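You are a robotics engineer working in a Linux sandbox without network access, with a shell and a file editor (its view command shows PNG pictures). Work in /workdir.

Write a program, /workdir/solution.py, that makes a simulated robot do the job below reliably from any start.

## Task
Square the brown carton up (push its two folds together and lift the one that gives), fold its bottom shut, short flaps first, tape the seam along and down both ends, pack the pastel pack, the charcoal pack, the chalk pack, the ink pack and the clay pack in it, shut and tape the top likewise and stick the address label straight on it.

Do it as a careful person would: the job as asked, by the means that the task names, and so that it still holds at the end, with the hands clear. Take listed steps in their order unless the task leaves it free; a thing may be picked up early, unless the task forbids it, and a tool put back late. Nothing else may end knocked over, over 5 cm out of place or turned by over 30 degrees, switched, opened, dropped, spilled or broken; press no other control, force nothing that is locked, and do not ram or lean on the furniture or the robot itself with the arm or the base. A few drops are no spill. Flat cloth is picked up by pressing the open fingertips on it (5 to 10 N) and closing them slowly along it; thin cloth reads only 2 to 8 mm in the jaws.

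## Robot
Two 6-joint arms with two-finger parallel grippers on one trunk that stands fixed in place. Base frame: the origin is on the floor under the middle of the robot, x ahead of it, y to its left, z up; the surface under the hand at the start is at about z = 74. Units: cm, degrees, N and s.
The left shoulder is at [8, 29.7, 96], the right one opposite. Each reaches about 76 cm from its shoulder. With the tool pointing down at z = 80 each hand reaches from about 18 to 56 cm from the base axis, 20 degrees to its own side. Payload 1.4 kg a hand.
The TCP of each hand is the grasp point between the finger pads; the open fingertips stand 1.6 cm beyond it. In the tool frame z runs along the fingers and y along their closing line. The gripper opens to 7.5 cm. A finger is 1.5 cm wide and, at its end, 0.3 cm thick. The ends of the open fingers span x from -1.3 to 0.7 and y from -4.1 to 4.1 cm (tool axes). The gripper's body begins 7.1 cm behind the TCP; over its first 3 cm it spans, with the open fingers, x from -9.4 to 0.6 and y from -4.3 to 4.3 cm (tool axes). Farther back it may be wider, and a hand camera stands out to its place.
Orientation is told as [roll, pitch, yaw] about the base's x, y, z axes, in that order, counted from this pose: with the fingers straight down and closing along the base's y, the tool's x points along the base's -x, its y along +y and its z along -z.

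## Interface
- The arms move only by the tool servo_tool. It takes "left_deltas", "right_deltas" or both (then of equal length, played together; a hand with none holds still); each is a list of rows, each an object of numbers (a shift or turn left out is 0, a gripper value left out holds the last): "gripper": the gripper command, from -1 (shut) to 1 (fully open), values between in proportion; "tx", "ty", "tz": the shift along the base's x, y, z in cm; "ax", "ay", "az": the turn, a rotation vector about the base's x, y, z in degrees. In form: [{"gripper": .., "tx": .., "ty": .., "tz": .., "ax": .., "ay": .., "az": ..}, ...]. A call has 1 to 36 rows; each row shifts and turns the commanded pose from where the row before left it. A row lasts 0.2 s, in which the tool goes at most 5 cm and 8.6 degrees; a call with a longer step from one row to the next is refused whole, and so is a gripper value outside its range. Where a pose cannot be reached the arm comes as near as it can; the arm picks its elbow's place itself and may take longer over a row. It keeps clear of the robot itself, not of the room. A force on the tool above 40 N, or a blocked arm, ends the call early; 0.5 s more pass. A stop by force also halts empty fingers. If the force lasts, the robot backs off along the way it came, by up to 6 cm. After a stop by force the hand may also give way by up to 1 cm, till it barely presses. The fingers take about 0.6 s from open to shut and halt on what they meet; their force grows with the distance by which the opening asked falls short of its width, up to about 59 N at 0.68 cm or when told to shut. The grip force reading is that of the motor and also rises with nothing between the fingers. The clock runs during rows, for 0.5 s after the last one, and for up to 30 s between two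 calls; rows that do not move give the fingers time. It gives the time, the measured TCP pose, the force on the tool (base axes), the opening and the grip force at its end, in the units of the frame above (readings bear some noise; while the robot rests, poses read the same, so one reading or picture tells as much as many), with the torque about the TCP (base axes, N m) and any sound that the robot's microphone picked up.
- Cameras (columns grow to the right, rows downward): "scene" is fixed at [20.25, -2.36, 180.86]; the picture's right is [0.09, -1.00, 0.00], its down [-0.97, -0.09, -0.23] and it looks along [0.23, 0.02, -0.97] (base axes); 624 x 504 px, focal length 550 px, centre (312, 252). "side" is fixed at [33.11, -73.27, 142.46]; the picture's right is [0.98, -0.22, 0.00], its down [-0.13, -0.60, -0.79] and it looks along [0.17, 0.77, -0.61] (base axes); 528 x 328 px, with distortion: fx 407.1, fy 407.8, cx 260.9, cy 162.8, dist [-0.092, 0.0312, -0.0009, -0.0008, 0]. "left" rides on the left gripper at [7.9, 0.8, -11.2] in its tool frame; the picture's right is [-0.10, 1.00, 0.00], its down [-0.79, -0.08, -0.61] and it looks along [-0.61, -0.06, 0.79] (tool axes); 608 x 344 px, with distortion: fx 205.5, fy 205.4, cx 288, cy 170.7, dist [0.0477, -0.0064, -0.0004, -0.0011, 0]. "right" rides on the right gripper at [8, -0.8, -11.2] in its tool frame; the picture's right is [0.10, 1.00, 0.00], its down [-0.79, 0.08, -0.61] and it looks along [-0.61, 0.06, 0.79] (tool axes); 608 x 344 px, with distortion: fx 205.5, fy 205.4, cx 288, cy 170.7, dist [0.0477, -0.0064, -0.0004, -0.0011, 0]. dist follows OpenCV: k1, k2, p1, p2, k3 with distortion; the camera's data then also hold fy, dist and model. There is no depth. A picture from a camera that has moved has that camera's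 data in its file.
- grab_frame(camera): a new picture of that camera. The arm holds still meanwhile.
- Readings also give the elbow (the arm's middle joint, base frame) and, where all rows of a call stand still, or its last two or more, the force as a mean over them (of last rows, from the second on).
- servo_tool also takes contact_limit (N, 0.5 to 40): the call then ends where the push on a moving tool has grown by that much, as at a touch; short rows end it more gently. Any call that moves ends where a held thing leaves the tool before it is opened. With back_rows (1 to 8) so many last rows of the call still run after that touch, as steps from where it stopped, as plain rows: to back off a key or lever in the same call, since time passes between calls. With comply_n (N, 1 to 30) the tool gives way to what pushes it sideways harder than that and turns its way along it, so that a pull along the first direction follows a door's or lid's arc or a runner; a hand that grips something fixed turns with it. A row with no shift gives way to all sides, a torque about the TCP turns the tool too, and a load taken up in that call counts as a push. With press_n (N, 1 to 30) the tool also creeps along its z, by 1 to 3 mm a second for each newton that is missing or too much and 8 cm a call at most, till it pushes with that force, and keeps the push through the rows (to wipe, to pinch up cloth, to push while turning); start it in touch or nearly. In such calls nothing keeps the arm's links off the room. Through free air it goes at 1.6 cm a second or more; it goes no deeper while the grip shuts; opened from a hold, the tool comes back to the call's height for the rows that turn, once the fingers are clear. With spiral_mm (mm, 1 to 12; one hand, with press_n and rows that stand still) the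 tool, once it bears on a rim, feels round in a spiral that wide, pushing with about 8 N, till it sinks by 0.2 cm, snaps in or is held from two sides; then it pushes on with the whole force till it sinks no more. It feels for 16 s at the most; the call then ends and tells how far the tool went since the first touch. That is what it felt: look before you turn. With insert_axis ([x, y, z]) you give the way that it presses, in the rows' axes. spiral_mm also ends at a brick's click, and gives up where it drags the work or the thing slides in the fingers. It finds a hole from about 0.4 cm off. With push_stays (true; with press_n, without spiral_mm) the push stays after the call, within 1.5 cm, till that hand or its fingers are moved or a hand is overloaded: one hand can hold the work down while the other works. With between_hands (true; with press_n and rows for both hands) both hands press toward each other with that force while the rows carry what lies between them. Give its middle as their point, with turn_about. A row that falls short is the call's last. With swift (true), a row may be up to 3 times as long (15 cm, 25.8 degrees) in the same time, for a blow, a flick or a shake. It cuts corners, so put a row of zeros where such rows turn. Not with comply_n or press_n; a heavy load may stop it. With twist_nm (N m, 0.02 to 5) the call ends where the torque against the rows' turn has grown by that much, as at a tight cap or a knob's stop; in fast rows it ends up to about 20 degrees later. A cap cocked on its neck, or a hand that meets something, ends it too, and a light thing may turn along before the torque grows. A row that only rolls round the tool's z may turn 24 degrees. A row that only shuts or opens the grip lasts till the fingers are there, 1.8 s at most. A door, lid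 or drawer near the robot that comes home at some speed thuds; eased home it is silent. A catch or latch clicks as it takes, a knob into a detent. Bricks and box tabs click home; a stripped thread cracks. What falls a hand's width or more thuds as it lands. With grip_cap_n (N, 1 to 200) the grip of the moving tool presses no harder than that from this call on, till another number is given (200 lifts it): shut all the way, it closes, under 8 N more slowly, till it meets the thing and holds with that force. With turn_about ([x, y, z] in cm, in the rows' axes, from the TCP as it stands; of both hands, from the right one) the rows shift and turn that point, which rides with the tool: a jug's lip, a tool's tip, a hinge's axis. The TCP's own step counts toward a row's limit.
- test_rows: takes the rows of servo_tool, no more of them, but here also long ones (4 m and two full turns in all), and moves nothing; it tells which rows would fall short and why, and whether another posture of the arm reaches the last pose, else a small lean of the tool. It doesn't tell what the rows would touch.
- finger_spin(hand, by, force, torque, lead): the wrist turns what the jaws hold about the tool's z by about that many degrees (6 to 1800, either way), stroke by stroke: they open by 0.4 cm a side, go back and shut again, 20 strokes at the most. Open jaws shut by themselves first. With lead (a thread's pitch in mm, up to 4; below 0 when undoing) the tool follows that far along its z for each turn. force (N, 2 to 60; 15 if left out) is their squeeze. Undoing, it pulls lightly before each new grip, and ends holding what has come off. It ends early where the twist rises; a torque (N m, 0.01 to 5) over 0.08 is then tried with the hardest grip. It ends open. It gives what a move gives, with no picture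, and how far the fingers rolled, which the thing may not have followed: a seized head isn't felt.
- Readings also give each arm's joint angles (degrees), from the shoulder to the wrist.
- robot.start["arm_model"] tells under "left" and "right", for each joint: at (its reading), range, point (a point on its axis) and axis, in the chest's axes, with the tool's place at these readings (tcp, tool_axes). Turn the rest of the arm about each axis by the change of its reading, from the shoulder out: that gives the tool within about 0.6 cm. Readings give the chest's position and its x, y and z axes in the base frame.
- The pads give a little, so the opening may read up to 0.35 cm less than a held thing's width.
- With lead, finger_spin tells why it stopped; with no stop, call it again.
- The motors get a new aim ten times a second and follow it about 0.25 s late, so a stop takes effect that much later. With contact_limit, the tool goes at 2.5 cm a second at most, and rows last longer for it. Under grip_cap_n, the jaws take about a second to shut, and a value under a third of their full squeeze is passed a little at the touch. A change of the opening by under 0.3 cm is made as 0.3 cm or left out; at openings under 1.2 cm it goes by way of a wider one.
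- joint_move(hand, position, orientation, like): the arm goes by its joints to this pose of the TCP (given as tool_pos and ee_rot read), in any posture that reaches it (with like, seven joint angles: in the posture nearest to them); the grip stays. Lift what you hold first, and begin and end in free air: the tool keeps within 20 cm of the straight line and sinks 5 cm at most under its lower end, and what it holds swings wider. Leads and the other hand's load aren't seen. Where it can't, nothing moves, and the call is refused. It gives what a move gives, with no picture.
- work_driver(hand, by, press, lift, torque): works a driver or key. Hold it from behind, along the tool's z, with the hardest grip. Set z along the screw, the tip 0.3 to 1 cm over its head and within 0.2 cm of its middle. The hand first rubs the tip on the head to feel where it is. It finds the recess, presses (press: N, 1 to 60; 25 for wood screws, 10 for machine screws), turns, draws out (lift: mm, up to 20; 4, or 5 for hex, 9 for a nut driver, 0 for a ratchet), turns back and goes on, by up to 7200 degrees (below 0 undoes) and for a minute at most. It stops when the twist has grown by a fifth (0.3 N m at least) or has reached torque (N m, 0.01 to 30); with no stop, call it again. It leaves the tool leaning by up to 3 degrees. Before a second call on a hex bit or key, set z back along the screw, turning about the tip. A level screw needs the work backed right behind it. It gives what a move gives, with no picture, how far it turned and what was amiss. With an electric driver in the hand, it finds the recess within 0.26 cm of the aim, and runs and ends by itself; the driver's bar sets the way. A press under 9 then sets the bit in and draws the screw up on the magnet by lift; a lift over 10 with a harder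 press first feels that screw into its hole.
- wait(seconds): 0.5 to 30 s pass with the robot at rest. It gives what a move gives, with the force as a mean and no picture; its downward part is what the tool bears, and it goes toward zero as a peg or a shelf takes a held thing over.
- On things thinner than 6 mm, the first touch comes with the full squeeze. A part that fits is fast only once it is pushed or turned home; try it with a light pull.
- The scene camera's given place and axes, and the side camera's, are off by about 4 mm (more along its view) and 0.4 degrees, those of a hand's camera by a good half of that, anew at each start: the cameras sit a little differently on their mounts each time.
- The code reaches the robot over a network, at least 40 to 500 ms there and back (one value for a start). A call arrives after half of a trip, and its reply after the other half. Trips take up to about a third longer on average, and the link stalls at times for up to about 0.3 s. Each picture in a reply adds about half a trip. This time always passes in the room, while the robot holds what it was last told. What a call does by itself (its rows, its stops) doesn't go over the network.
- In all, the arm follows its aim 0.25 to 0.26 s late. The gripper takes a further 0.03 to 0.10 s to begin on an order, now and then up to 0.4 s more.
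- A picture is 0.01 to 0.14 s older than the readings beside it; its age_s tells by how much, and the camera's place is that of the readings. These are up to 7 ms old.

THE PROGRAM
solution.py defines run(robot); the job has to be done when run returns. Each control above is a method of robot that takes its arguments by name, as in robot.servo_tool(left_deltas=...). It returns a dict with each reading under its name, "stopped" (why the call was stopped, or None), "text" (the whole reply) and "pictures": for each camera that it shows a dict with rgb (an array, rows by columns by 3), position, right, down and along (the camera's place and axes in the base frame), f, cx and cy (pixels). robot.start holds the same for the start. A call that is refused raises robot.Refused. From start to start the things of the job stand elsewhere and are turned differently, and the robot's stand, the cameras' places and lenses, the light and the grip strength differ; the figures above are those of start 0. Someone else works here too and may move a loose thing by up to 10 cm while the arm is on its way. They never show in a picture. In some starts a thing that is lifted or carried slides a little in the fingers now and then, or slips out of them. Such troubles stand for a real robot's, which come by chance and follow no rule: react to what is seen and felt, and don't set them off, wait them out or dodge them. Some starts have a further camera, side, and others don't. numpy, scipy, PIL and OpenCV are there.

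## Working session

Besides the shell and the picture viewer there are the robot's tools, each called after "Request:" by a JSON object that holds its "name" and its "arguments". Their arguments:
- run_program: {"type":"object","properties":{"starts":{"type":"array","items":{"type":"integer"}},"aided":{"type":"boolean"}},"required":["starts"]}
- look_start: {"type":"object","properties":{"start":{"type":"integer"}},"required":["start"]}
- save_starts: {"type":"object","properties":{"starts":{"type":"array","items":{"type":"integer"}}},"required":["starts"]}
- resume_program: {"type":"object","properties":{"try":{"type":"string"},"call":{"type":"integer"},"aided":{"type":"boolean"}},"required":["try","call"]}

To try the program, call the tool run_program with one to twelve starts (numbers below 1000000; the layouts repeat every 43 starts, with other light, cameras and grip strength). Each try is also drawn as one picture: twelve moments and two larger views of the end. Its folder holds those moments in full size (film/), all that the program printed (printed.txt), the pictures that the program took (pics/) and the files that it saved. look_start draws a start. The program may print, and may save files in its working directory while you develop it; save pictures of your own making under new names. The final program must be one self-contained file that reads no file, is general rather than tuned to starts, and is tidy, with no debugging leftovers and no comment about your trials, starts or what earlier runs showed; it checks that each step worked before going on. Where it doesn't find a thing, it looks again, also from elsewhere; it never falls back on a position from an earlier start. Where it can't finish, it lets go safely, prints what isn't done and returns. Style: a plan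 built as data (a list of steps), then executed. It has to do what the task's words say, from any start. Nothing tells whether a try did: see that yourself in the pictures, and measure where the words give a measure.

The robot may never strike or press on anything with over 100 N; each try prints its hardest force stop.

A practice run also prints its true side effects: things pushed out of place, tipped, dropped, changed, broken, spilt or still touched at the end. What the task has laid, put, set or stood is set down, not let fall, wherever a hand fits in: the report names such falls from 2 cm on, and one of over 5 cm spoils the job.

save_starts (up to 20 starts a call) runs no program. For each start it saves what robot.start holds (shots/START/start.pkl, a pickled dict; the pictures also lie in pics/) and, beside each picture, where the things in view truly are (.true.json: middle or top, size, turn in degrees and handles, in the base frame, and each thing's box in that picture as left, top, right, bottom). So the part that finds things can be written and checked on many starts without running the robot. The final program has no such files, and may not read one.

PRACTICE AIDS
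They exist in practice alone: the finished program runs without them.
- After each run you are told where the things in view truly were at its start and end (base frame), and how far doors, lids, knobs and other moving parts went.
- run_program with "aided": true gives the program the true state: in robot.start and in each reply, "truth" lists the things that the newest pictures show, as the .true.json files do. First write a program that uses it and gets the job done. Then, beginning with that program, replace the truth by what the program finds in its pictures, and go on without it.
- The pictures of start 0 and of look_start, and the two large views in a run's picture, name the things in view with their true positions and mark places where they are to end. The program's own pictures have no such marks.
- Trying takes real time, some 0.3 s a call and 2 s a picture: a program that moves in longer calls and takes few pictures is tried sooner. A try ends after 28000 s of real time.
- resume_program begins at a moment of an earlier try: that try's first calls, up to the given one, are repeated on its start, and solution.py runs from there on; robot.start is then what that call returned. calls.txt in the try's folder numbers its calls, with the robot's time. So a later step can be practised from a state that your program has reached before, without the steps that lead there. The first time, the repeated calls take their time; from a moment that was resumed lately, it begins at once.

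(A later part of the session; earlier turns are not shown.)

```bash
cd /workdir; cat parts/p0* parts/p2* parts/p3*
```

```text
"""Squares up, tapes, packs, shuts and labels the brown carton.

Lengths are in cm, angles in degrees and forces in N, in the robot's base frame.
A pose is a pair (point, rotation matrix).
"""
import re
from contextlib import suppress
from functools import partial

import cv2
import numpy as np
from scipy.ndimage import distance_transform_edt, map_coordinates
from scipy.optimize import minimize
from scipy.spatial.transform import Rotation

X, Y, Z = np.eye(3)
DOWN = np.diag([-1.0, 1.0, -1.0])
SIDE = {"left": 1, "right": -1}
UNMOVED = (np.zeros(3), np.eye(3))
TABLE = 74.0


class Failed(Exception):
    """A step did not work. It tells how many steps back the work has to be taken up again."""

    def __init__(self, words, back=0):
        super().__init__(words)
        self.back = back


def vec(*values):
    return np.array(values, float)


def norm(v):
    return np.linalg.norm(v, axis=-1)


def unit(v):
    return v / norm(v)[..., None]


def sin(degrees):
    return np.sin(np.radians(degrees))


def cos(degrees):
    return np.cos(np.radians(degrees))


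def heading(v):
    return np.degrees(np.arctan2(v[..., 1], v[..., 0]))


def wrap(degrees, period=360):
    return (degrees + period / 2) % period - period / 2


def turn(axis, degrees):
    return Rotation.from_rotvec(np.multiply.outer(np.radians(degrees), unit(axis))).as_matrix()


def turn_between(a, b):
    return Rotation.from_matrix(b @ a.T).as_rotvec(degrees=True)


def frame(z, x):
    """The rotation whose z axis is z and whose x axis is nearest to x."""
    z = unit(z)
    y = unit(np.cross(z, x))
    return np.stack([np.cross(y, z), y, z], -1)


def at_height(point, z):
    return vec(point[0], point[1], z)


def shifted(pose, by):
    return pose[0] + by, pose[1]


def backed(pose, by):
    """The pose drawn back along its fingers."""
    return pose[0] - by * pose[1][:, 2], pose[1]


def compose(outer, inner):
    return outer[0] + outer[1] @ inner[0], outer[1] @ inner[1]


def undo(pose):
    return -pose[0] @ pose[1], pose[1].T


def placing(spot, point, rotation):
    """The pose that puts a spot given in tool axes on a point."""
    return point - rotation @ spot, rotation


# ---------------------------------------------------------------- pictures

# Hues as (log red/green, log blue/green), counted from the blue mat's.
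HUES = {
    "mat": [(0, 0), (0.08, -0.03), (-0.06, 0.04)],
    "grey": [(0.24, -0.17), (0.32, -0.25)],
    "brown": [(0.48, -0.48), (0.56, -0.58)],
    "orange": [(0.7, -0.72), (0.82, -0.95), (0.92, -1.3)],
    "yellow": [(0.42, -0.9), (0.5, -1.3)],
    "red": [(0.72, -0.3), (1.0, -0.34), (1.35, -0.5)],
    "green": [(0.05, -0.42), (-0.15, -0.56), (-0.35, -0.72)],
    "blue": [(0.1, 0.17), (0, 0.3), (-0.12, 0.45)],
}
COLOURS = list(HUES) + ["dark", "white", "hidden"]
HIDDEN = COLOURS.index("hidden")
MAT_TONE = vec(-0.25, 0.16, 4.7)
CORNERS = np.array([(x, y, z) for x in (-1, 1) for y in (-1, 1) for z in (-1, 1)])


def colour_map(rgb):
    """For each pixel, its place in COLOURS."""
    log = np.log(cv2.GaussianBlur(rgb.astype(np.float32), (0, 0), 0.6) + 4)
    tone = np.stack([log[..., 0] - log[..., 1], log[..., 2] - log[..., 1], log.mean(-1)], -1)
    mat = (norm(tone[..., :2] - MAT_TONE[:2]) < 0.2) & (tone[..., 2] > 3.8)
    tone -= np.median(tone[mat], 0) if mat.sum() > 3000 else MAT_TONE
    colours = np.argmin([np.min([np.hypot(tone[..., 0] - a, tone[..., 1] - b) for a, b in hues], 0) for hues in HUES.values()], 0)
    mat = (norm(tone[..., :2]) < 0.1).astype(np.float32)
    light = tone[..., 2] - cv2.blur(mat * tone[..., 2], (51, 51)) / (cv2.blur(mat, (51, 51)) + 0.02)
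    grey = colours == COLOURS.index("grey")
    colours[grey & (light < -0.3)] = COLOURS.index("dark")
    colours[grey & (light > 0.3)] = COLOURS.index("white")
    return colours.astype(np.uint8)


def corners(solid):
    centre, rotation, half = solid
    return centre + (CORNERS * half) @ rotation.T


def hand_parts(pose, width):
    """The fingers and the gripper's body as convex sets of points."""
    finger = np.array([(x, y, z) for z, wide, thick in ((1.8, 1.2, 0.5), (-4.5, 7, 2.4), (-7.1, 9, 2.4))
                       for x in (0.9, -wide) for y in (width / 2 - 0.15, width / 2 + thick)])
    body = corners(block((-4.4, 0, -8.6), (5.2, 5.5, 1.7)))
    return [pose[0] + part @ pose[1].T for part in (finger, finger * (1, -1, 1), body)]


class View:
    """A picture sorted into colours, with the robot's own arms blanked."""

    def __init__(self, picture, rig=None, correction=UNMOVED):
        rotation = Rotation.from_matrix(np.array([picture[name] for name in ("right", "down", "along")]).T).as_matrix()
        self.origin, self.axes = compose(correction, (vec(*picture["position"]), rotation))
        self.focal = vec(picture["f"], picture.get("fy", picture["f"]))
        self.centre = vec(picture["cx"], picture["cy"])
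        self.rgb = picture["rgb"]
        if "dist" in picture:
            matrix = np.array([(self.focal[0], 0, self.centre[0]), (0, self.focal[1], self.centre[1]), (0, 0, 1)])
            self.rgb = cv2.undistort(self.rgb, matrix, vec(*picture["dist"]))
        self.colours = colour_map(self.rgb)
        hidden = (self.rgb.max(-1) == 0).astype(np.uint8) if "dist" in picture else np.zeros_like(self.colours)
        for hand in SIDE if rig else ():
            pose = rig.pose(hand)
            hidden |= self.outline(hand_parts(pose, rig.width(hand)))
            if norm(pose[0] - self.origin) > 15:
                centres, radii = arm_balls(hand, inverse(hand, *pose)[0], hand_balls(0)[-4:])
                for pixel, depth, radius in zip(self.project(centres), self.depth(centres), radii + 1):
                    if depth > radius:
                        cv2.circle(hidden, tuple(pixel.astype(int).tolist()), int(self.focal[0] * radius / depth), 1, -1)
        self.colours[hidden > 0] = HIDDEN

    def depth(self, points):
        return (points - self.origin) @ self.axes[:, 2]

    def project(self, points):
        local = (points - self.origin) @ self.axes
        return self.centre + self.focal * np.clip(local[..., :2] / np.maximum(local[..., 2:], 0.5), -20, 20)

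    def on_level(self, pixels, z):
        """Where the sight lines of pixels meet a height."""
        rays = np.concatenate([(pixels - self.centre) / self.focal, np.ones_like(pixels[..., :1])], -1) @ self.axes.T
        return self.origin + rays * (z - self.origin[2]) / np.minimum(rays[..., 2:], -1e-3)

    def weights(self, other=0.0, **weights):
        return np.array([weights.get(name, 0 if name == "hidden" else other) for name in COLOURS], np.float32)[self.colours]

    def colour_at(self, points):
        pixels = self.project(points).round().astype(int)
        inside = ((pixels >= 0) & (pixels < self.colours.shape[::-1])).all(-1)
        pixels = pixels * inside[..., None]
        return np.array(COLOURS)[np.where(inside, self.colours[pixels[..., 1], pixels[..., 0]], HIDDEN)]

    def outline(self, parts):
        """The pixels that convex sets of points cover."""
        mask = np.zeros_like(self.colours)
        for part in parts:
            if self.depth(part).max() > 1:
                cv2.fillConvexPoly(mask, cv2.convexHull((self.project(part) * 16).round().astype(np.int32)), 1, shift=4)
        return mask

    def blank(self, *solids):
        self.colours[self.outline([corners(solid) for solid in solids]) > 0] = HIDDEN

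    def share(self, parts, *colours):
        """The part of an outline's visible pixels that has one of these colours, and their number."""
        seen = self.colours[(self.outline(parts) > 0) & (self.colours != HIDDEN)]
        return np.isin(seen, [COLOURS.index(name) for name in colours]).sum() / max(len(seen), 1), len(seen)

    def patches(self, z, least, *colours):
        """The points, at a height, of each patch of these colours that covers so many square cm; largest first."""
        mask = np.isin(self.colours, [COLOURS.index(name) for name in colours]).astype(np.uint8)
        mask = cv2.morphologyEx(cv2.morphologyEx(mask, cv2.MORPH_OPEN, np.ones((2, 2))), cv2.MORPH_CLOSE, np.ones((3, 3)))
        _, labels, stats, _ = cv2.connectedComponentsWithStats(mask)
        found = []
        for label in 1 + np.flatnonzero(stats[1:, 4] > 12):
            points = self.on_level(np.argwhere(labels == label)[:, ::-1].astype(float), z)
            area = np.sum(self.depth(points) ** 3) / self.focal.prod() / (self.origin[2] - z)
            if area > least:
                found.append((area, points))
        return [points for _, points in sorted(found, key=lambda item: -item[0])]

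    def spots(self, z, apart, *colours):
        """The thickest spots of these colours, at a height and so far apart."""
        mask = np.isin(self.colours, [COLOURS.index(name) for name in colours]).astype(np.uint8)
        thickness = cv2.distanceTransform(cv2.morphologyEx(mask, cv2.MORPH_CLOSE, np.ones((2, 2))), cv2.DIST_L2, 5)
        rows, columns = np.nonzero((thickness >= cv2.dilate(thickness, np.ones((7, 7)))) & (thickness > 1.5))
        points = self.on_level(np.stack([columns, rows], -1).astype(float), z)
        sizes, found = thickness[rows, columns] * self.depth(points) / self.focal[0], []
        for i in np.argsort(-sizes):
            if 0.45 < sizes[i] < 5 and all(norm(points[i, :2] - other) > apart for other in found):
                found.append(points[i, :2])
        return found

    def fit(self, layers, starts, steps, doubt=lambda values: 0):
        """The values with which a shape best covers its colours.

        Each layer is a function from values to convex parts, with a weight for each pixel.
        """
        def cost(values):
            return doubt(values) - sum(cv2.sumElems(cv2.copyTo(weights, self.outline(shape(values))))[0] for shape, weights in layers)

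        def refine(values, scale):
            simplex = values + scale * np.vstack([np.zeros(len(steps)), np.diag(steps)])
            return minimize(cost, values, method="Nelder-Mead", options=dict(initial_simplex=simplex, xatol=0.1 * scale, fatol=1e9)).x

        best = min((refine(values, 1) for values in sorted((vec(*start) for start in starts), key=cost)[:4]), key=cost)
        return refine(refine(best, 0.5), 0.25)

# ---------------------------------------------------------------- the things; a place is (x, y, yaw)

PACKS = {"pastel": ("orange", vec(8.5, 5.6, 2.4)), "charcoal": ("dark", vec(10, 4, 2.2)),
         "chalk": ("green", vec(8.2, 5.2, 2.8)), "ink": ("blue", vec(6.2, 4.2, 4)), "clay": ("red", vec(7, 4.5, 2.4))}
LABEL, LABEL_Z = vec(11.4, 7.6, 0), 81.5
GUN_Z, ROLL, ROLLER, GUN_WEIGHT_AT = 76.9, vec(13, 2.6, 0), vec(23.5, -3.5, 0), vec(11, 1, 0)
HANDLE = block((0.3, 0, 0), (6.3, 1.15, 1.5))
HALF_LONG, HALF_SHORT, FLAP = 11.2, 7.7, 7.5
FLAPS = ("left", "right", "near", "far")
BOTTOM_UP, UPRIGHT, LID = 91.3, 83.9, 0.55  # the heights of the upper short flaps' creases, and of the shut lid over them


def on(place, local, z=0):
    """Points given in a place's own axes, their heights counted from z."""
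    return vec(place[0], place[1], z) + np.asarray(local) @ turn(Z, place[2]).T


def standing(place, size, floor=TABLE):
    return block((place[0], place[1], floor + size[2] / 2), vec(*size) / 2, turn(Z, place[2]))


def disc(centre, radius, low, high):
    return np.array([centre + vec(radius * cos(a), radius * sin(a), z) for a in range(0, 360, 20) for z in (low, high)])


def flat_panels(place):
    panels = ((7.5, 22, 25.3, 0.2), (-11, 15, 24.5, 0.4), (11, 15, 24.5, 0.8), (-7.5, 22, 25.3, 1.1))
    return [block(on(place, (s, 0, up), TABLE), (long / 2, wide / 2, 0.18), turn(Z, place[2])) for s, long, wide, up in panels]


def flat_shape(place):
    return [corners(panel) for panel in flat_panels(place)]


def gun_handle(place):
    return [on(place, corners(HANDLE), GUN_Z), on(place, disc(ROLL, 3.6, 2.7, 2.8), GUN_Z)]


def gun_roll(place):
    return [on(place, disc(ROLL, 5.3, -2.4, 2.4), GUN_Z)]


def label_shape(place, z=LABEL_Z):
    return [corners(standing(place, LABEL, z))]


def middle(points):
    return points[:, :2].mean(0)


def find_flat(view, near=None):
    """The place of the flat carton; its yaw runs along its length, to the left."""
    weights = view.weights(brown=1, mat=-1)
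    spots = [near[:2]] if near is not None else [middle(p) for p in view.patches(TABLE, 60, "brown") if middle(p)[0] < 70]
    starts = [(x + dx, y + dy, yaw) for x, y in spots[:3] for dx in (-4, 0, 4) for dy in (-4, 0, 4) for yaw in range(50, 131, 10)]
    if starts:
        place = view.fit([(flat_shape, weights)], starts, (2, 2, 5))
        rim = on(place, [(21.5 * side, 4 * i, 1) for side in (-1, 1) for i in range(-2, 3)]
                 + [(5 * i, 15.5 * side, 1) for side in (-1, 1) for i in range(-3, 4)], TABLE)
        if view.share(flat_shape(place), "brown")[0] > 0.85 and np.mean(view.colour_at(rim) == "brown") < 0.2:
            return place
    return None


def axes(place):
    """The ways along the carton to its left end, and across it away from the robot."""
    return turn(Z, place[2]) @ X, turn(Z, place[2]) @ -Y


def tube_shape(place):
    """The walls of the squared carton that lies on a long side; a fourth value is the angle at its corners."""
    along, across = axes(place)
    foot = [at_height(place, TABLE) + side * HALF_LONG * along for side in (-1, 1)]
    ring = foot + [point + 2 * HALF_SHORT * (sin(place[3]) * Z + cos(place[3]) * along) for point in foot[::-1]]
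    return [np.array([point + end * across for point in (ring[i - 1], ring[i]) for end in (-12.4, 12.4)]) for i in range(4)]


def carton_shape(place, crease, flaps):
    """The standing carton with its flaps folded by these angles; a fourth value is the angle at its corners."""
    a, b = turn(Z, place[2] + (90 - place[3]) / 2) @ X * HALF_LONG, turn(Z, place[2] + (90 + place[3]) / 2) @ X * HALF_SHORT
    parts, floor = [], []
    for out, edge, angle in zip((a, -a, b, -b), (b, b, a, a), (flaps[name] for name in FLAPS)):
        rim = at_height(place, crease + 0.2) + out + np.array([edge, -edge])
        inward = -unit(out - edge * (out @ edge) / (edge @ edge))
        floor.append(rim - (crease + 0.2 - TABLE) * Z)
        parts += [np.vstack([rim, floor[-1]]), np.vstack([rim, rim + FLAP * (cos(angle) * Z + sin(angle) * inward)])]
    return parts + [np.vstack(floor)] * (crease == UPRIGHT)


def find_brown(view, shape, near, slack=4):
    """The place and corner angle with which a shape of the carton fits the picture."""
    weights = view.weights(brown=1, orange=0.5, mat=-1)
    expected, scale = np.r_[near[:3], 90], vec(1, 1, 4, slack)
    far = [middle(patch) for patch in view.patches(TABLE + 10, 80, "brown", "orange") if norm(middle(patch) - near[:2]) < 25]
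    for starts in ([expected + (x, y, yaw, 0) for x in (-2, 0, 2) for y in (-2, 0, 2) for yaw in (-10, 0, 10)],
                   [(x, y, near[2] + yaw, 90) for x, y in far[:2] for yaw in range(-90, 90, 15)]):
        if starts:
            place = view.fit([(shape, weights)], starts, (1, 1, 4, 4), lambda values: 4 * np.abs((values - expected) / scale).sum())
            bare, count = view.share(shape(place), "mat")
            brown = view.share(shape(place), "brown", "orange")[0]
            if bare < 0.06 and brown > 0.55 and count > 0.15 * view.outline(shape(place)).sum():
                return place
    return None


def find_pack(view, name, likely, floor=TABLE):
    """The place of a pack that lies flat at a height, at a spot that is likely."""
    colour, size = PACKS[name]

    def shape(place, grown=0):
        return [corners(standing(place, size + (grown, grown, 0), floor))]

    def band(place):
        return [on(place, size * [(x, y, 1) for x in (0.14, 0.42) for y in (-0.46, 0.46)], floor)]

    body = view.weights(-1, **{"grey": 0.3, "white": 0.3, "brown": -0.7, colour: 1})
    layers = [(shape, 1.3 * body), (lambda place: shape(place, 1.6), -0.3 * body), (band, view.weights(white=0.7, **{colour: -0.7}))]
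    best, best_mark = None, 0.55
    for x, y in [spot for spot in view.spots(floor + size[2], 4, colour) if likely(spot)][:8]:
        starts = [(x + d * cos(yaw), y + d * sin(yaw), yaw) for yaw in range(0, 360, 20) for d in (0, 1.5, 3)]
        place = view.fit(layers, starts, (1, 1, 8))
        (own, count), (wide, wide_count) = (view.share(shape(place, grown), colour, "white", "grey") for grown in (0, 2.4))
        spill = (wide * wide_count - own * count) / max(wide_count - count, 1)
        mark = min(own, 3 * view.share(shape(place), colour)[0], 0.2 + view.share(band(place), "white", "grey")[0],
                   1.3 * count / max(view.outline(shape(place)).sum(), 1)) - 0.6 * max(spill - 0.25, 0)
        if mark > best_mark and all(likely(on(place, (side * size[0] / 2, 0, 0))[:2]) for side in (-1, 1)):
            best, best_mark = place, mark
    return best


def find_gun(view, near=None):
    """The place of the tape gun's handle; its yaw points to the nose."""
    layers = [(gun_handle, view.weights(-1, red=1)), (gun_roll, view.weights(-1, red=0.5, orange=1, yellow=0.5, brown=0.4))]
    spots = [middle(patch) for patch in view.patches(GUN_Z + 2, 8, "red")]
    starts = [(*(spot - turn(Z, yaw)[:2] @ part), yaw) for spot in spots for part in (0 * ROLL, ROLL) for yaw in range(-180, 180, 15)]
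    starts = starts if near is None else [near] + [start for start in starts if norm(near[:2] - start[:2]) < 14]
    if starts:
        place = view.fit(layers, starts, (1, 1, 5))
        (red, count), (roll, _) = view.share(gun_handle(place)[:1], "red"), view.share(gun_roll(place), "red", "orange", "brown")
        if red > 0.7 and roll > 0.7 and count > 0.4 * view.outline(gun_handle(place)[:1]).sum() > 0:
            return place
    return None


def find_label(view, z=LABEL_Z, near=None, least=0.75):
    """The place of the address label; its yaw runs along its length."""
    weights = view.weights(-1, white=1, grey=-0.2, dark=-0.5)
    best, best_mark = None, least
    for patch in view.patches(z, 25, "white"):
        x, y = middle(patch)
        if np.ptp(patch, axis=0).max() > 20 or (norm(near[:2] - (x, y)) > 14 if near is not None else not (45 < x < 95 and -45 < y < 5)):
            continue
        place = view.fit([(lambda p: label_shape(p, z), weights)], [(x, y, yaw) for yaw in range(-90, 90, 10)], (1, 1, 5))
        rim = on(place, [(x, y, 0) for x in range(-2, 7) for y in (-4.8, 4.8)], z)
        mark = view.share(label_shape(place, z), "white", "grey")[0] - np.mean(view.colour_at(rim) == "white")
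        if mark > best_mark:
            best, best_mark = vec(place[0], place[1], wrap(place[2], 180)), mark
    return best


def find_room(view):
    """The table's front edge, and solids for the wall, its window sill, the board and the cloth."""
    patches = view.patches(TABLE, 40, "mat")
    if not patches:
        raise Failed("the table is not in view")
    mat = np.vstack([patch for patch in patches if abs(middle(patch)[1] - 5) < 50 and 15 < middle(patch)[0] < 95])
    front, left = np.percentile(mat[:, 0], 0.3), np.percentile(mat[:, 1], 99.8)
    lines = np.arange(0, 31, 3)
    ends = np.array([np.max(mat[abs(mat[:, 1] - y) < 1, 0], initial=55) for y in lines])
    slope = np.median([(ends[j] - ends[i]) / (lines[j] - lines[i]) for j in range(len(lines)) for i in range(j)])
    board = (np.median(ends - slope * lines), 0, -np.degrees(np.arctan(np.clip(slope, -0.3, 0.3))))
    right = max([y for y in range(-20, 0) if view.colour_at(on(board, (3.5, y, 0), TABLE)) == "mat"], default=-20)
    solids = {"wall": block((50, max(left, 40) + 6, 110), (90, 5, 60)), "sill": block((front - 37.5, max(left, 40), 98), (40, 5, 3)),
              "board": block(on(board, (5, right + 30, 95)), (5, 30, 21), turn(Z, board[2]))}
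    cloth = [patch for patch in view.patches(TABLE + 2, 25, "yellow") if middle(patch)[1] < -30]
    low, high = np.percentile(cloth[0], (0.5, 99.5), axis=0) if cloth else (vec(35, -70, 76), vec(65, -42, 76))
    solids["cloth"] = block((low + high) / 2, (high - low) / 2 + (0, 0, 3))
    return front, solids


def around(place, distance):
    return lambda spot: norm(spot - place[:2]) < distance
```

```bash
cd /workdir; cat parts/p4*
```

```text
# ---------------------------------------------------------------- looking round

TIP = vec(0, 0, 1.6)
PARKED = {"left": (vec(11, 11, 99), turn(Z, -80) @ DOWN), "right": (vec(11, -47, 99), turn(Z, -80) @ DOWN)}
ASIDE = (vec(30, 28, 97), turn(Z, -40) @ DOWN)
# Joint angles, the same for both arms: high ones to search from, and unlike ones that show how far the joints are off.
LOOKOUTS = np.array([(0, 0, 82, 86, 90, 0), (25, 12, 72, 84, 90, -5), (15, -18, 100, 84, 90, 35)])
POSTURES = np.array([(-7, 41, 75, 75, 38, 0), (8, 17, 103, 34, 62, 67), (43, 24, 84, 55, 72, 89), (55, 25, 92, 68, 117, 41),
                     (20, 7, 117, 46, 91, 37), (34, -4, 134, 25, 113, -20), (29, 12, 112, 65, 95, -75), (21, 31, 77, 61, 91, -35)])
LASTING_ERRORS, PASSING_ERRORS = vec(1.5, 1.5, 1.5, 4, 2.5, 3, 2, 1.2, 0.8), vec(0.25, 0.25, 0.25, 0.6, 0.6, 0.5, 0.1, 0.1, 0.1)


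def leaning(towards, lean, roll=0):
    """Tool axes with the fingers leant from straight down towards a heading; unrolled, the camera is underneath."""
    return turn(Z, towards) @ turn(Y, -lean) @ DOWN @ turn(Z, roll)


def margin(hand, *poses):
    return inverse(hand, *stacked(poses))[1].min()


def footprint(place, size, z=TABLE + 1):
    """Points that cover a thing's outline at a height."""
    return on(place, [(x * size[0], y * size[1], 0) for x in np.linspace(-0.5, 0.5, 5) for y in (-0.5, 0, 0.5)], z)


class Job(Rig):
    """The robot with what it knows of the things."""

    def __init__(self, robot):
        super().__init__(robot)
        self.front, self.work, self.pack_taken_at, self.loosened, self.places = None, None, None, False, {}
        self.crease, self.flaps, self.anchors, self.grasp, self.skew = BOTTOM_UP, dict.fromkeys(FLAPS, 0), set(), None, 0
        self.failures, self.off_across = 0, 0
        self.solids["wall"] = block((50, 47, 110), (90, 5, 60))
        self.solids["things"] = block((60, 0, TABLE), (45, 70, 8))

    def picture(self, camera):
        return self.call("grab_frame", camera=camera)["pictures"][camera]

    def view(self, camera="scene"):
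        picture = self.picture(camera)
        return View(picture, self, compose(self.pose(camera), undo(self.read_pose(camera))) if camera in SIDE else UNMOVED)

    def views(self, name):
        """Looks at a thing: first as the arms are, then with them out of the way, then from elsewhere."""
        yield self.view()
        self.park(*[hand for hand in SIDE if not self.held[hand]])
        yield self.view()
        if "side" in self.robot.start["pictures"]:
            yield self.view("side")
        hand = "right" if name in ("gun", "label") else "left"
        for q in LOOKOUTS:
            if not self.held[hand] and self.clearance(hand, q) > 2:
                self.travel(hand, forward(hand, q)[:2], hold=2)
                yield self.view(hand)

    def park(self, *hands):
        for hand in hands:
            if norm(self.aim[hand][0] - PARKED[hand][0]) > 3:
                self.travel(hand, PARKED[hand])

    def room(self, hand, poses, width=0, ignore=()):
        """The least joint margin and the least gap of an arm at these poses."""
        q, margins = inverse(hand, *stacked(poses))
        return margins.min(), self.clearance(hand, q, width, ignore, other=False).min() if margins.min() > 0 else 0

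    def gap(self, points, *ignore):
        return min(block_distance(solid, points).min() for name, solid in self.solids.items() if not name.startswith(("table", *ignore)))

    def note(self, name, place):
        """Keeps a thing's place, and its bulk as something to keep clear of."""
        self.places[name] = place
        if name in PACKS:
            self.solids[name] = standing(place, PACKS[name][1])
        elif name == "flat":
            self.solids["carton"] = standing(place, (37.5, 25, 1.2))
        elif name == "tube":
            self.solids["carton"] = standing(place, (23.5, 25, 15.8))
        elif name == "carton":
            self.solids["carton"] = standing(place, (22.8, 15.8, self.crease + LID - TABLE + max(FLAP * cos(min(self.flaps.values())), 1.2)))
        elif name == "label":
            self.solids["feeder"] = standing((*on(place, (2.6, 0, 0))[:2], place[2]), (12, 12, LABEL_Z - TABLE))
        elif name == "gun":
            self.solids["gun handle"] = standing((*on(place, (1, 0, 0))[:2], place[2]), (14, 2.4, 4.5))
            for yaw in (0, 60, 120):
                self.solids[f"gun roll {yaw}"] = standing((*on(place, ROLL)[:2], yaw), (9.8, 5.6, 5.6))
            self.solids["gun nose"] = standing((*on(place, (21, -2, 0))[:2], place[2]), (7.5, 5.5, 5.8))

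    def forget(self, name):
        self.solids = {key: solid for key, solid in self.solids.items() if not key.startswith(name)}

    def on_table(self, spot):
        return self.front < spot[0] < self.front + 55 and -25 < spot[1] < 55 and all(
            block_distance(self.solids[name], at_height(spot, TABLE + 2)) > -1 for name in ("wall", "board", "carton") if name in self.solids)

    def seek(self, view, name):
        """Looks for a thing in one picture, and notes it. Tells whether it was seen."""
        if name in PACKS:
            view.blank(*[(centre, rotation, half + 0.8) for key, (centre, rotation, half) in self.solids.items() if key.startswith(("feeder", "gun"))])
            place = find_pack(view, name, self.on_table)
        elif name == "tube":
            place = find_brown(view, tube_shape, self.places[name], 0.5)
            place = place if place is not None and abs(place[3] - 90) < 25 else None
        elif name == "carton":
            place = find_brown(view, lambda values: carton_shape(values, self.crease, self.flaps), self.places[name])
        elif name == "label":
            place = find_label(view, least=0.88 - 0.15 * self.failures)
        else:
            place = {"flat": find_flat, "gun": find_gun}[name](view, self.places.get(name))
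        dbg(self, "seek", name, place)
        if place is not None:
            self.note(name, place)
        return place is not None

    def find(self, name):
        if not any(self.seek(view, name) for view in self.views(name)):
            raise Failed(f"the {name} is nowhere to be seen")
        return self.places[name]

    def seek_near(self, name):
        """Looks at a pack with the left hand's camera, else from elsewhere. Tells how far it is from where it was."""
        known, here = self.places[name], self.aim["left"]
        place = find_pack(self.view("left"), name, lambda spot: around(known, 18)(spot) and self.on_table(spot))
        dbg(self, "seek near", name, place)
        if place is None:
            self.park("left")
            place = self.find(name)
            self.travel("left", here, hold=1)
        self.note(name, place)
        return norm((place - known)[:2])

    def moved(self, name, by=1.5):
        """Looks again as the arms are, and tells whether a thing is no longer where it was."""
        known = self.places[name]
        return self.seek(self.view(), name) and max(norm(self.places[name][:2] - known[:2]), abs(self.places[name][2] - known[2]) / 5) > by


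class Sighting:
    """A hand camera's picture, which tells how far the outlines of things on the mat lie from where they should."""

    def __init__(self, hand, pose, view):
        self.hand, self.view, self.q = hand, view, inverse(hand, *pose)[0]
        self.mount = compose(undo(pose), (view.origin, view.axes))
        mat, hidden = (view.colours == COLOURS.index("mat")).astype(np.uint8), view.colours == HIDDEN
        mat = cv2.morphologyEx(cv2.morphologyEx(mat, cv2.MORPH_OPEN, np.ones((3, 3))), cv2.MORPH_CLOSE, np.ones((3, 3)))
        hidden[[0, -1]] = hidden[:, [0, -1]] = True
        mat = mat[tuple(distance_transform_edt(hidden, return_indices=True)[1])] > 0
        self.inside = cv2.GaussianBlur(np.where(mat, distance_transform_edt(mat) - 0.5, 0.5 - distance_transform_edt(~mat)), (0, 0), 1)
        self.free = distance_transform_edt(~hidden)

    def sample(self, image, points, errors):
        """A picture's values at points, for an arm with these errors."""
        self.view.origin, self.view.axes = compose(truly(self.hand, self.q, errors), self.mount)
        return map_coordinates(image, self.view.project(points).T[::-1], order=1, mode="nearest")

    def misses(self, solids, errors):
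        """How far inside the mat the solids' outlines lie, in pixels, and how that grows with each error."""
        parts = [corners(solid) for solid in solids]
        points = np.vstack([np.linspace(part[i], part[i ^ bit], int(norm(part[i] - part[i ^ bit]) / 1.2) + 2)[1:-1]
                            for part in parts for i in range(8) for bit in (1, 2, 4) if i & bit])
        points = points[(self.sample(self.free, points, errors) > 3) & (self.view.depth(points) > 3)]
        points = points[self.sample(cv2.distanceTransform(self.view.outline(parts), cv2.DIST_L2, 3), points, errors) < 1.1]
        slopes = [self.sample(self.inside, points, errors + step) - self.sample(self.inside, points, errors - step) for step in np.eye(9) / 10]
        return self.sample(self.inside, points, errors), 5 * np.array(slopes).T


def fit_errors(sightings, flat, packs):
    """How far an arm's joints and place are off, and the share of the outlines that then fits.

    Each posture has errors of its own besides, from play and sag.
    """
    spread = np.r_[LASTING_ERRORS, np.tile(PASSING_ERRORS, len(sightings))]
    values, pick = np.zeros(len(spread)), np.eye(len(spread)).reshape(-1, 9, len(spread))
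    for scale in np.geomspace(40, 1, 24):
        normal, pull, fitting = np.diag(spread ** -2), -values / spread ** 2, []
        for each, mix in zip(sightings, pick[0] + pick[1:]):
            misses, slopes = each.misses(flat + packs * int(scale < 6), mix @ values)
            weighted = (slopes @ mix).T / (1 + (misses / scale) ** 2) ** 2 / (2 * min(scale, 10)) ** 2
            normal, pull = normal + weighted @ slopes @ mix, pull - weighted @ misses
            fitting += list(abs(misses) < 2)
        values += np.linalg.solve(normal, pull)
    return values[:9], sum(fitting) / max(len(fitting), 200)


def calibrate(job, hand):
    """Looks at the things in several postures, and so learns where a hand truly is."""
    sightings = []
    for q in POSTURES:
        job.travel(hand, forward(hand, q)[:2], width=0, hold=2)
        picture = job.picture(hand)
        sightings.append(Sighting(hand, job.read_pose(hand), View(picture, job)))
    job.park(hand)
    errors, fitting = fit_errors(sightings, flat_panels(job.places["flat"]), [job.solids[name] for name in PACKS])
    dbg(job, "errors", errors, 100 * fitting)
    if job.moved("flat", 0.8) or fitting < 0.35:
        raise Failed(f"the {hand} hand's pictures do not agree with the scene camera's")
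    job.errors[hand] = errors
    job.aim[hand] = job.corrected(hand, job.asked[hand])


def choose_work_place(job):
    """The spot where the carton can turn freely, in good reach and with room for the gun's nose at its right end."""
    def cost(spot):
        outline = np.vstack([footprint((*spot, yaw), (22.8, 15.8)) for yaw in (90, 120, TAPING_YAW)])
        nose = on((*spot, TAPING_YAW), [(s, 0, 5) for s in (-14, -17)], TABLE)
        return (norm((spot - (41, 0)) * (1, 0.7)) + 4 * max(0, job.front + 9.5 - spot[0])
                + 4 * max(0, 2 - job.gap(outline, "carton", "body", "gun", *PACKS)) + 4 * max(0, 3 - job.gap(nose, "carton", "gun", *PACKS)))

    return min((vec(x, y) for x in np.arange(39, 44, 0.5) for y in np.arange(-2, 2.6, 0.5)), key=cost)


def survey(job):
    """Finds the room and all the things."""
    job.park(*SIDE)
    view = job.view()
    job.front, solids = find_room(view)
    job.solids.update(solids)
    for name in [name for name in ("flat", "label", "gun", *PACKS) if not job.seek(view, name)]:
        job.find(name)
    job.forget("things")
    job.work = choose_work_place(job)
    dbg(job, "work", job.work, job.front)
```

```bash
cd /workdir; cat parts/p5*
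```

```text
# ---------------------------------------------------------------- squaring the carton and standing it up

JAWS, PITCH = 3.5, 15
SHUT_TIP, OUTER_TIP = vec(-0.3, 0, 1.6), vec(-0.3, JAWS / 2, 1.6)
FOLDING_YAW, TAPING_YAW = 105, 153


def fold_axes(hand, yaw, lean, pitch=0):
    """Tool axes for a fold. A hand that would lean towards the robot is pitched forward, to spare its wrist."""
    pitch = max(pitch, max(88 - yaw, 0) * max(lean - 30, 0) / 22)
    return turn(Z, yaw - 90) @ turn(X, -lean * SIDE[hand]) @ turn(Y, -pitch) @ DOWN


def notch(angle):
    """Where a corner of this angle lies between the half open fingers."""
    return vec(-0.3, 0, 1.6 - JAWS / 2 * cos(angle / 2) / sin(angle / 2))


def beside_folds(place, aside, up):
    along, across = axes(place)
    middle = at_height(place, TABLE + up) + aside * across
    return {hand: placing(SHUT_TIP, middle + 20 * side * along, fold_axes(hand, place[2], 32 * (side > 0))) for hand, side in SIDE.items()}


def fold_room(job, place, *ignore):
    """How cramped the hands are at the folds of the flat carton, and how far from their middle that is least."""
    def cramp(aside):
        rooms = [job.room(hand, [pose, shifted(pose, 4 * Z)], 0, ("table", "carton", *ignore))
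                 for hand, pose in beside_folds(place, aside, 0).items()]
        return sum(max(15 - joints, 0) / 3 + 3 * max(1.6 - gap, 0) for joints, gap in rooms) + 0.3 * abs(aside), aside

    return min(cramp(aside) for aside in (-3, -1.5, 0, 1.5, 3))


def cheapest(options, cost, further):
    """The option with the least sum of two costs; the further one is slow, and worked out only where it can matter."""
    best, least = None, np.inf
    for value, option in sorted(((cost(option), option) for option in options), key=lambda item: item[0]):
        if value < least and (total := value + further(option)) < least:
            best, least = option, total
    return best


def choose_flat_place(job, *ignore):
    """The place where the flat carton lies clear of the other things, with room for the hands at both its folds."""
    def cost(place):
        outline = np.vstack([footprint(place, (37.5, wide)) for wide in (12, 25)])
        return (0.15 * norm((place - job.places["flat"]) * (1, 1, 0.3)) + 0.1 * norm((place - (job.work[0], 0, 90)) * (1, 0.7, 0.5))
                + max(0, job.front + 11 - place[0]) + 3 * max(0, 1.5 - job.gap(outline, "carton", "body", *ignore, *PACKS))
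                + max(0, -min(block_distance(job.solids[name], outline).min() for name in PACKS)))

    places = [job.places["flat"]] + [vec(x, y, yaw) for x in range(34, 48, 2) for y in range(-9, 6, 2) for yaw in (84, 91, 98)]
    return cheapest(places, cost, lambda place: fold_room(job, place, *ignore)[0])


def slide_flat(job):
    """Slides the flat carton under two fingertips, where its folds are hard to get at."""
    def tips(place, up=0):
        points = {hand: on(place, (11 * side, aside, 1.2 + up), TABLE) for hand, side in SIDE.items()}
        return {hand: placing(TIP, point, leaning(heading(point - arm_base(hand)), 18)) for hand, point in points.items()}

    def press(place, push):
        job.follow({hand: [pushing(hand, pose, TIP, push - 5 * Z)] for hand, pose in tips(place).items()}, speed=1, hold=1)

    for _ in range(3):
        place = job.find("flat")
        goal, aside = choose_flat_place(job), np.clip(place[0] - 39, -6, 7)
        dbg(job, "flat goal", place, goal, vec(*fold_room(job, place)), vec(*fold_room(job, goal)))
        if fold_room(job, place)[0] < fold_room(job, goal)[0] + 1.2 and astray(place, goal) < 2:
            return
        for hand, pose in tips(place, 4).items():
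            job.travel(hand, pose, width=0, hold=1)
        if not job.moved("flat"):
            job.follow({hand: [pose] for hand, pose in tips(place).items()}, speed=1)
            press(place, 0 * Z)
            press(goal, 2 * unit(at_height(goal - place, 0) + 1e-6 * X))
            job.follow({hand: [job.pose(hand), shifted(job.pose(hand), 5 * Z)] for hand in SIDE}, speed=1.5)
            job.note("flat", goal)
            job.park(*SIDE)
            view = job.view()
            for name in PACKS:
                job.seek(view, name)


def reach_folds(job):
    """Sets the shut fingertips on the table beside the two folds. Tells how far from their middle they are."""
    for _ in range(3):
        aside = fold_room(job, job.places["flat"])[1]
        for hand, pose in beside_folds(job.places["flat"], aside, 7).items():
            job.travel(hand, pose, width=0, hold=1)
        if not job.moved("flat"):
            break
    for up, speed in ((2, 1.2), (-0.6, 0.3)):
        job.follow({hand: [shifted(pose, job.aim[hand][0] - job.pose(hand)[0])]
                    for hand, pose in beside_folds(job.places["flat"], aside, up).items()}, speed, hold=1)
    dbg(job, "touch", aside, fold_room(job, job.places["flat"])[0], [job.spot(hand, SHUT_TIP) for hand in SIDE], job.force("left"), job.force("right"))
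    if max(job.spot(hand, SHUT_TIP)[2] for hand in SIDE) > TABLE + 1.5:
        raise Failed("a fingertip found no room beside its fold")
    return aside


class Folds:
    """Pushes the flat carton's folds together between a fingertip of each hand."""

    def __init__(self, job, spot):
        self.job, self.spots, self.yaw = job, {"left": spot, "right": SHUT_TIP}, job.places["flat"][2]
        self.along = axes(job.places["flat"])[0]
        self.left = self.tip("left")
        self.right = at_height(self.left - 37.4 * self.along, self.tip("right")[2] + 0.1)

    def tip(self, hand):
        return self.job.spot(hand, self.spots[hand])

    def squeeze(self, force, lean, tilt=0, down=0):
        """Pushes with the left fold lifted to a tilt, and tells how far apart the fingertips are."""
        left = self.left - 37 * (1 - cos(tilt)) * self.along + 37 * sin(tilt) * Z
        push = force * unit(self.right - left)
        self.job.follow({"left": [bearing("left", self.spots["left"], left, fold_axes("left", self.yaw, lean), push - down * Z)],
                         "right": [self.pusher(-push)]}, speed=1, spin=3, hold=1)
        return norm(self.tip("left") - self.tip("right"))

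    def pusher(self, force):
        return bearing("right", SHUT_TIP, self.right, fold_axes("right", self.yaw, 0), force - Z)

    def buckle(self, lean, down):
        """Pushes ever harder while lifting the left fold. Tells whether it gave."""
        self.job.line("right", self.pusher(3 * self.along), speed=1, hold=1)
        gaps = [self.squeeze(7, lean, down=down)]
        dbg(self.job, "height", self.tip("left")[2] - self.left[2])
        self.left, self.right = self.tip("left"), self.tip("right")
        for force in range(8, 27, 3):
            gaps.append(self.squeeze(force, lean + 25, 18))
            if gaps[-1] < max(gaps) - 1:
                break
        dbg(self.job, "gaps", force, vec(*gaps), "truth")
        return 1 < max(gaps) - gaps[-1] < 3.5 and gaps[-1] < 37

    def lay_down(self, lean):
        self.squeeze(5, lean + 25, 18)
        self.left, self.right = self.left - 2 * self.along, self.right - 2 * self.along
        self.squeeze(4, lean, 1)
        self.left, self.right = self.left + 1.2 * self.along + 0.3 * Z, self.right - 0.8 * self.along
        self.squeeze(0, lean, 1)


def raise_tip(job, height):
    level = job.pose("left")[0][2] + height
    for _ in range(10):
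        if level - job.pose("left")[0][2] > 0.07:
            job.shift("left", Z * min(level - job.pose("left")[0][2] + 0.15, 0.5), hold=1)


def loosen(job, height):
    """Makes the creases give for the first time: a fingertip at this height has to meet the left fold at its very hinge."""
    raise_tip(job, height)
    folds = Folds(job, SHUT_TIP)
    gave = folds.buckle(32, 0 if height else 2)
    folds.lay_down(32)
    return gave


def straddle_fold(job, floor):
    """Brings the left hand's half open fingers over the left fold, the outer one just over the table."""
    tip = job.spot("left", SHUT_TIP)
    job.shift("left", 3 * Z)
    if job.seek(job.view(), "flat"):
        along = axes(job.places["flat"])[0]
        tip += (on(job.places["flat"], (20, 0, 0)) - tip) @ along * along
    over, down = (placing(OUTER_TIP, at_height(tip, floor + up), fold_axes("left", job.places["flat"][2], 15)) for up in (3, 0.2))
    job.line("left", over, width=JAWS, hold=2)
    job.line("left", shifted(down, job.aim["left"][0] - job.pose("left")[0]), speed=0.5, hold=1)
    job.settle("left", down[0], 0.15)
    dbg(job, "straddled", job.spot("left", OUTER_TIP)[2] - floor, "truth")


def wall_way(yaw, angle):
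    return cos(angle) * axes((0, 0, yaw))[0] + sin(angle) * Z


def lying_spot(job):
    return vec(min(job.work[0], job.front + 22.5), job.work[1], TABLE)


def on_corner(foot, yaw, angle, seat, push=None):
    """The left hand's aim with the lifted fold between its fingers, and its force; the right fold is at the foot."""
    corner = foot + 15.3 * wall_way(yaw, 0) + 22.2 * wall_way(yaw, angle)
    force = min(12, 0.15 * norm(foot - corner) / sin(angle)) * unit(foot - corner) if push is None else push * wall_way(yaw, angle + 90)
    force, share = force - seat * wall_way(yaw, angle), min(1, (angle - 35) / 45)
    rotation = fold_axes("left", yaw, min(60, 90 - angle / 2), PITCH * share)
    return bearing("left", (1 - share) * OUTER_TIP + share * notch(angle), corner, rotation, force), force


def open_up(job, aside):
    """Opens the buckled carton while sliding it to the work place. Tells where its right fold then is."""
    start, first = at_height(job.spot("right", SHUT_TIP), TABLE + 0.6), job.places["flat"][2]
    end = lying_spot(job) + vec(aside, -4, 0.6)
    lag, lead = 0 * Z, 0 * Z
    for angle, share, lean, up, seat, push in ((50, 0.2, 4, 0.2, 1, None), (65, 0.55, 15, 0.5, 1, None), (74, 0.8, 23, 0.8, 1, None),
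                                               (82, 1, 28, 1, 1, None), (88, 1, 30, 1, 3, 1.5)):
        foot, yaw = start + share * (end - start), first + share * (90 - first)
        aim, force = on_corner(foot + 0.7 * lag * (1, 1, 0), yaw, angle, seat, push)
        pusher = bearing("right", SHUT_TIP, foot + up * Z + lead, fold_axes("right", yaw, lean), (0.7 - force @ wall_way(yaw, 0)) * wall_way(yaw, 0) - 0.7 * Z)
        job.follow({"left": [aim], "right": [pusher]}, speed=1.5, spin=3)
        lag = job.spot("right", SHUT_TIP) - foot - up * Z
        lead = np.clip(lead - lag * (0, 0.3, 0.7), (0, -1, -0.3), (0, 2.5, 1))
        dbg(job, "opening", angle, lag, lead, "truth")
    foot = at_height(job.spot("right", SHUT_TIP), TABLE + 0.5)
    job.line("left", on_corner(foot, 90, 88, 3, 1.5)[0], speed=1.5)
    job.shift("right", 5 * Z - 6 * Y, speed=2)
    job.solids["carton"] = standing((foot[0] - aside, foot[1] + HALF_SHORT, 90), (16.5, 25, 22.8))
    job.park("right")
    return foot


def set_creases(job, foot):
    """Pushes the carton past square and onto a long side, and holds it there till its creases have set. It springs back to square."""
    def on_top(aside, z, angle, force):
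        return bearing("left", OUTER_TIP, at_height(foot - aside * Y, z), fold_axes("left", 90, 5 + angle / 2, PITCH), -force * Z)

    job.places["tube"] = vec(lying_spot(job)[0], foot[1] - 3, 90)
    job.line("left", *[on_corner(foot, 90, angle, 3, 1.5)[0] for angle in (105, 120, 132)], speed=2, spin=4)
    dbg(job, "leant", job.spot("left", notch(132)) - foot, "truth")
    for aside in (0, 2, 3.5, 4.5, 5, 6, 7, 8, 9):
        job.line("left", on_top(aside, job.spot("left", OUTER_TIP)[2] - 0.5, 45, 6), speed=1.2, spin=4, hold=1)
        dbg(job, "tipping", aside, job.spot("left", OUTER_TIP) - foot, job.force("left"))
        if job.spot("left", OUTER_TIP)[2] < TABLE + 12:
            break
    job.wait(20)
    tip = job.spot("left", OUTER_TIP)
    dbg(job, "bent", tip - foot, "truth")
    rising = [on_top(10.7 + (foot[1] - tip[1] - 10.7) * cos(angle) / cos(45), max(foot[2] + 15.3 * sin(angle), tip[2]), angle, force)
              for angle, force in ((60, 2), (75, 0), (90, 0))]
    job.line("left", *rising, shifted(rising[-1], 5 * Z), speed=1.5, hold=2)
    job.note("tube", vec(lying_spot(job)[0], tip[1], 90))
    if tip[2] < TABLE + 9:
        raise Failed("the carton got away while its creases were bent")


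def square(job):
    if "tube" in job.places and job.seek(job.view(), "tube"):
        return
    for height in (0, 0.3, 0.45):
        slide_flat(job)
        aside = reach_folds(job)
        floor = job.spot("left", SHUT_TIP)[2]
        job.loosened = job.loosened or loosen(job, height)
        if job.loosened:
            straddle_fold(job, floor)
            folds = Folds(job, OUTER_TIP)
            if folds.buckle(15, 0):
                set_creases(job, open_up(job, aside))
                job.find("tube")
                return
            folds.lay_down(15)
            job.loosened = False
        job.follow({hand: [shifted(job.aim[hand], 7 * Z)] for hand in SIDE})
    raise Failed("neither fold gave")


def flap_pinch(centre, yaw, tipped, lead, depth):
    """The pose that holds the upper flap of the lying carton when that is tipped up by an angle."""
    body = turn(Z, yaw - 90) @ turn(Y, tipped)
    flap = body @ turn(Y, lead)
    return placing(TIP, centre + body @ vec(-4.7, 2.5, 7.5) - (FLAP - depth) * flap[:, 0], flap @ turn(Z, -48) @ frame(X, Y))


def stand_up(job):
    """Takes the carton by a bottom flap and stands it on its top flaps."""
    def entering(depth, lead, up):
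        point, rotation = flap_pinch(centre, yaw, 0, 0, depth)
        return placing(TIP, point + rotation @ TIP + up * Z, turn(axes(place)[0], lead) @ rotation)

    job.park("right")
    if "carton" in job.places and not job.seek(job.view(), "tube"):
        job.find("carton")
        return
    for _ in range(3):
        place = job.places["tube"]
        centre, yaw = at_height(place, TABLE + HALF_SHORT + 0.1) + 2 * HALF_SHORT * cos(place[3]) * axes(place)[0], place[2]
        job.travel("left", entering(-3, 25, 2), width=OPEN, hold=1)
        if not job.moved("tube", 2):
            break
    for depth in (3.6, 2.6):
        job.line("left", entering(depth, 20, 0.7), speed=1.5, hold=1)
        job.grip("left", 0, grip_cap_n=200)
        dbg(job, "pinched", job.width("left"), "truth")
        if 0.1 < job.width("left") < 1:
            break
        job.grip("left", OPEN)
    else:
        job.line("left", entering(-3, 25, 2), speed=1.5)
        raise Failed("the fingers missed the flap")
    job.places["carton"], path = vec(*job.work, FOLDING_YAW), []
    for tipped in range(10, 91, 8):
        share = np.interp(tipped, (16, 70), (0, 1))
        at = at_height(centre + share * (at_height(job.work, 0) - centre), TABLE + 2.5 + 12.5 * sin(tipped) + HALF_SHORT * cos(tipped))
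        path.append(flap_pinch(at, yaw + share * (FOLDING_YAW - yaw), tipped, np.interp(tipped, (10, 45, 90), (15, 5, 10)), depth))
    job.line("left", *path, speed=2.5, spin=5, hold=2)
    dbg(job, "hung", "truth")
    stood = at_height(job.work, 86.4)
    job.line("left", flap_pinch(stood + 0.2 * Z, FOLDING_YAW, 90, 4, depth), flap_pinch(stood, FOLDING_YAW, 90, 0, depth), speed=1, spin=3, hold=1)
    job.grip("left", 3.75)
    job.line("left", flap_pinch(stood, FOLDING_YAW, 90, 0, -2.5), speed=2, hold=1)
    job.note("carton", job.places["carton"])
    job.find("carton")
```

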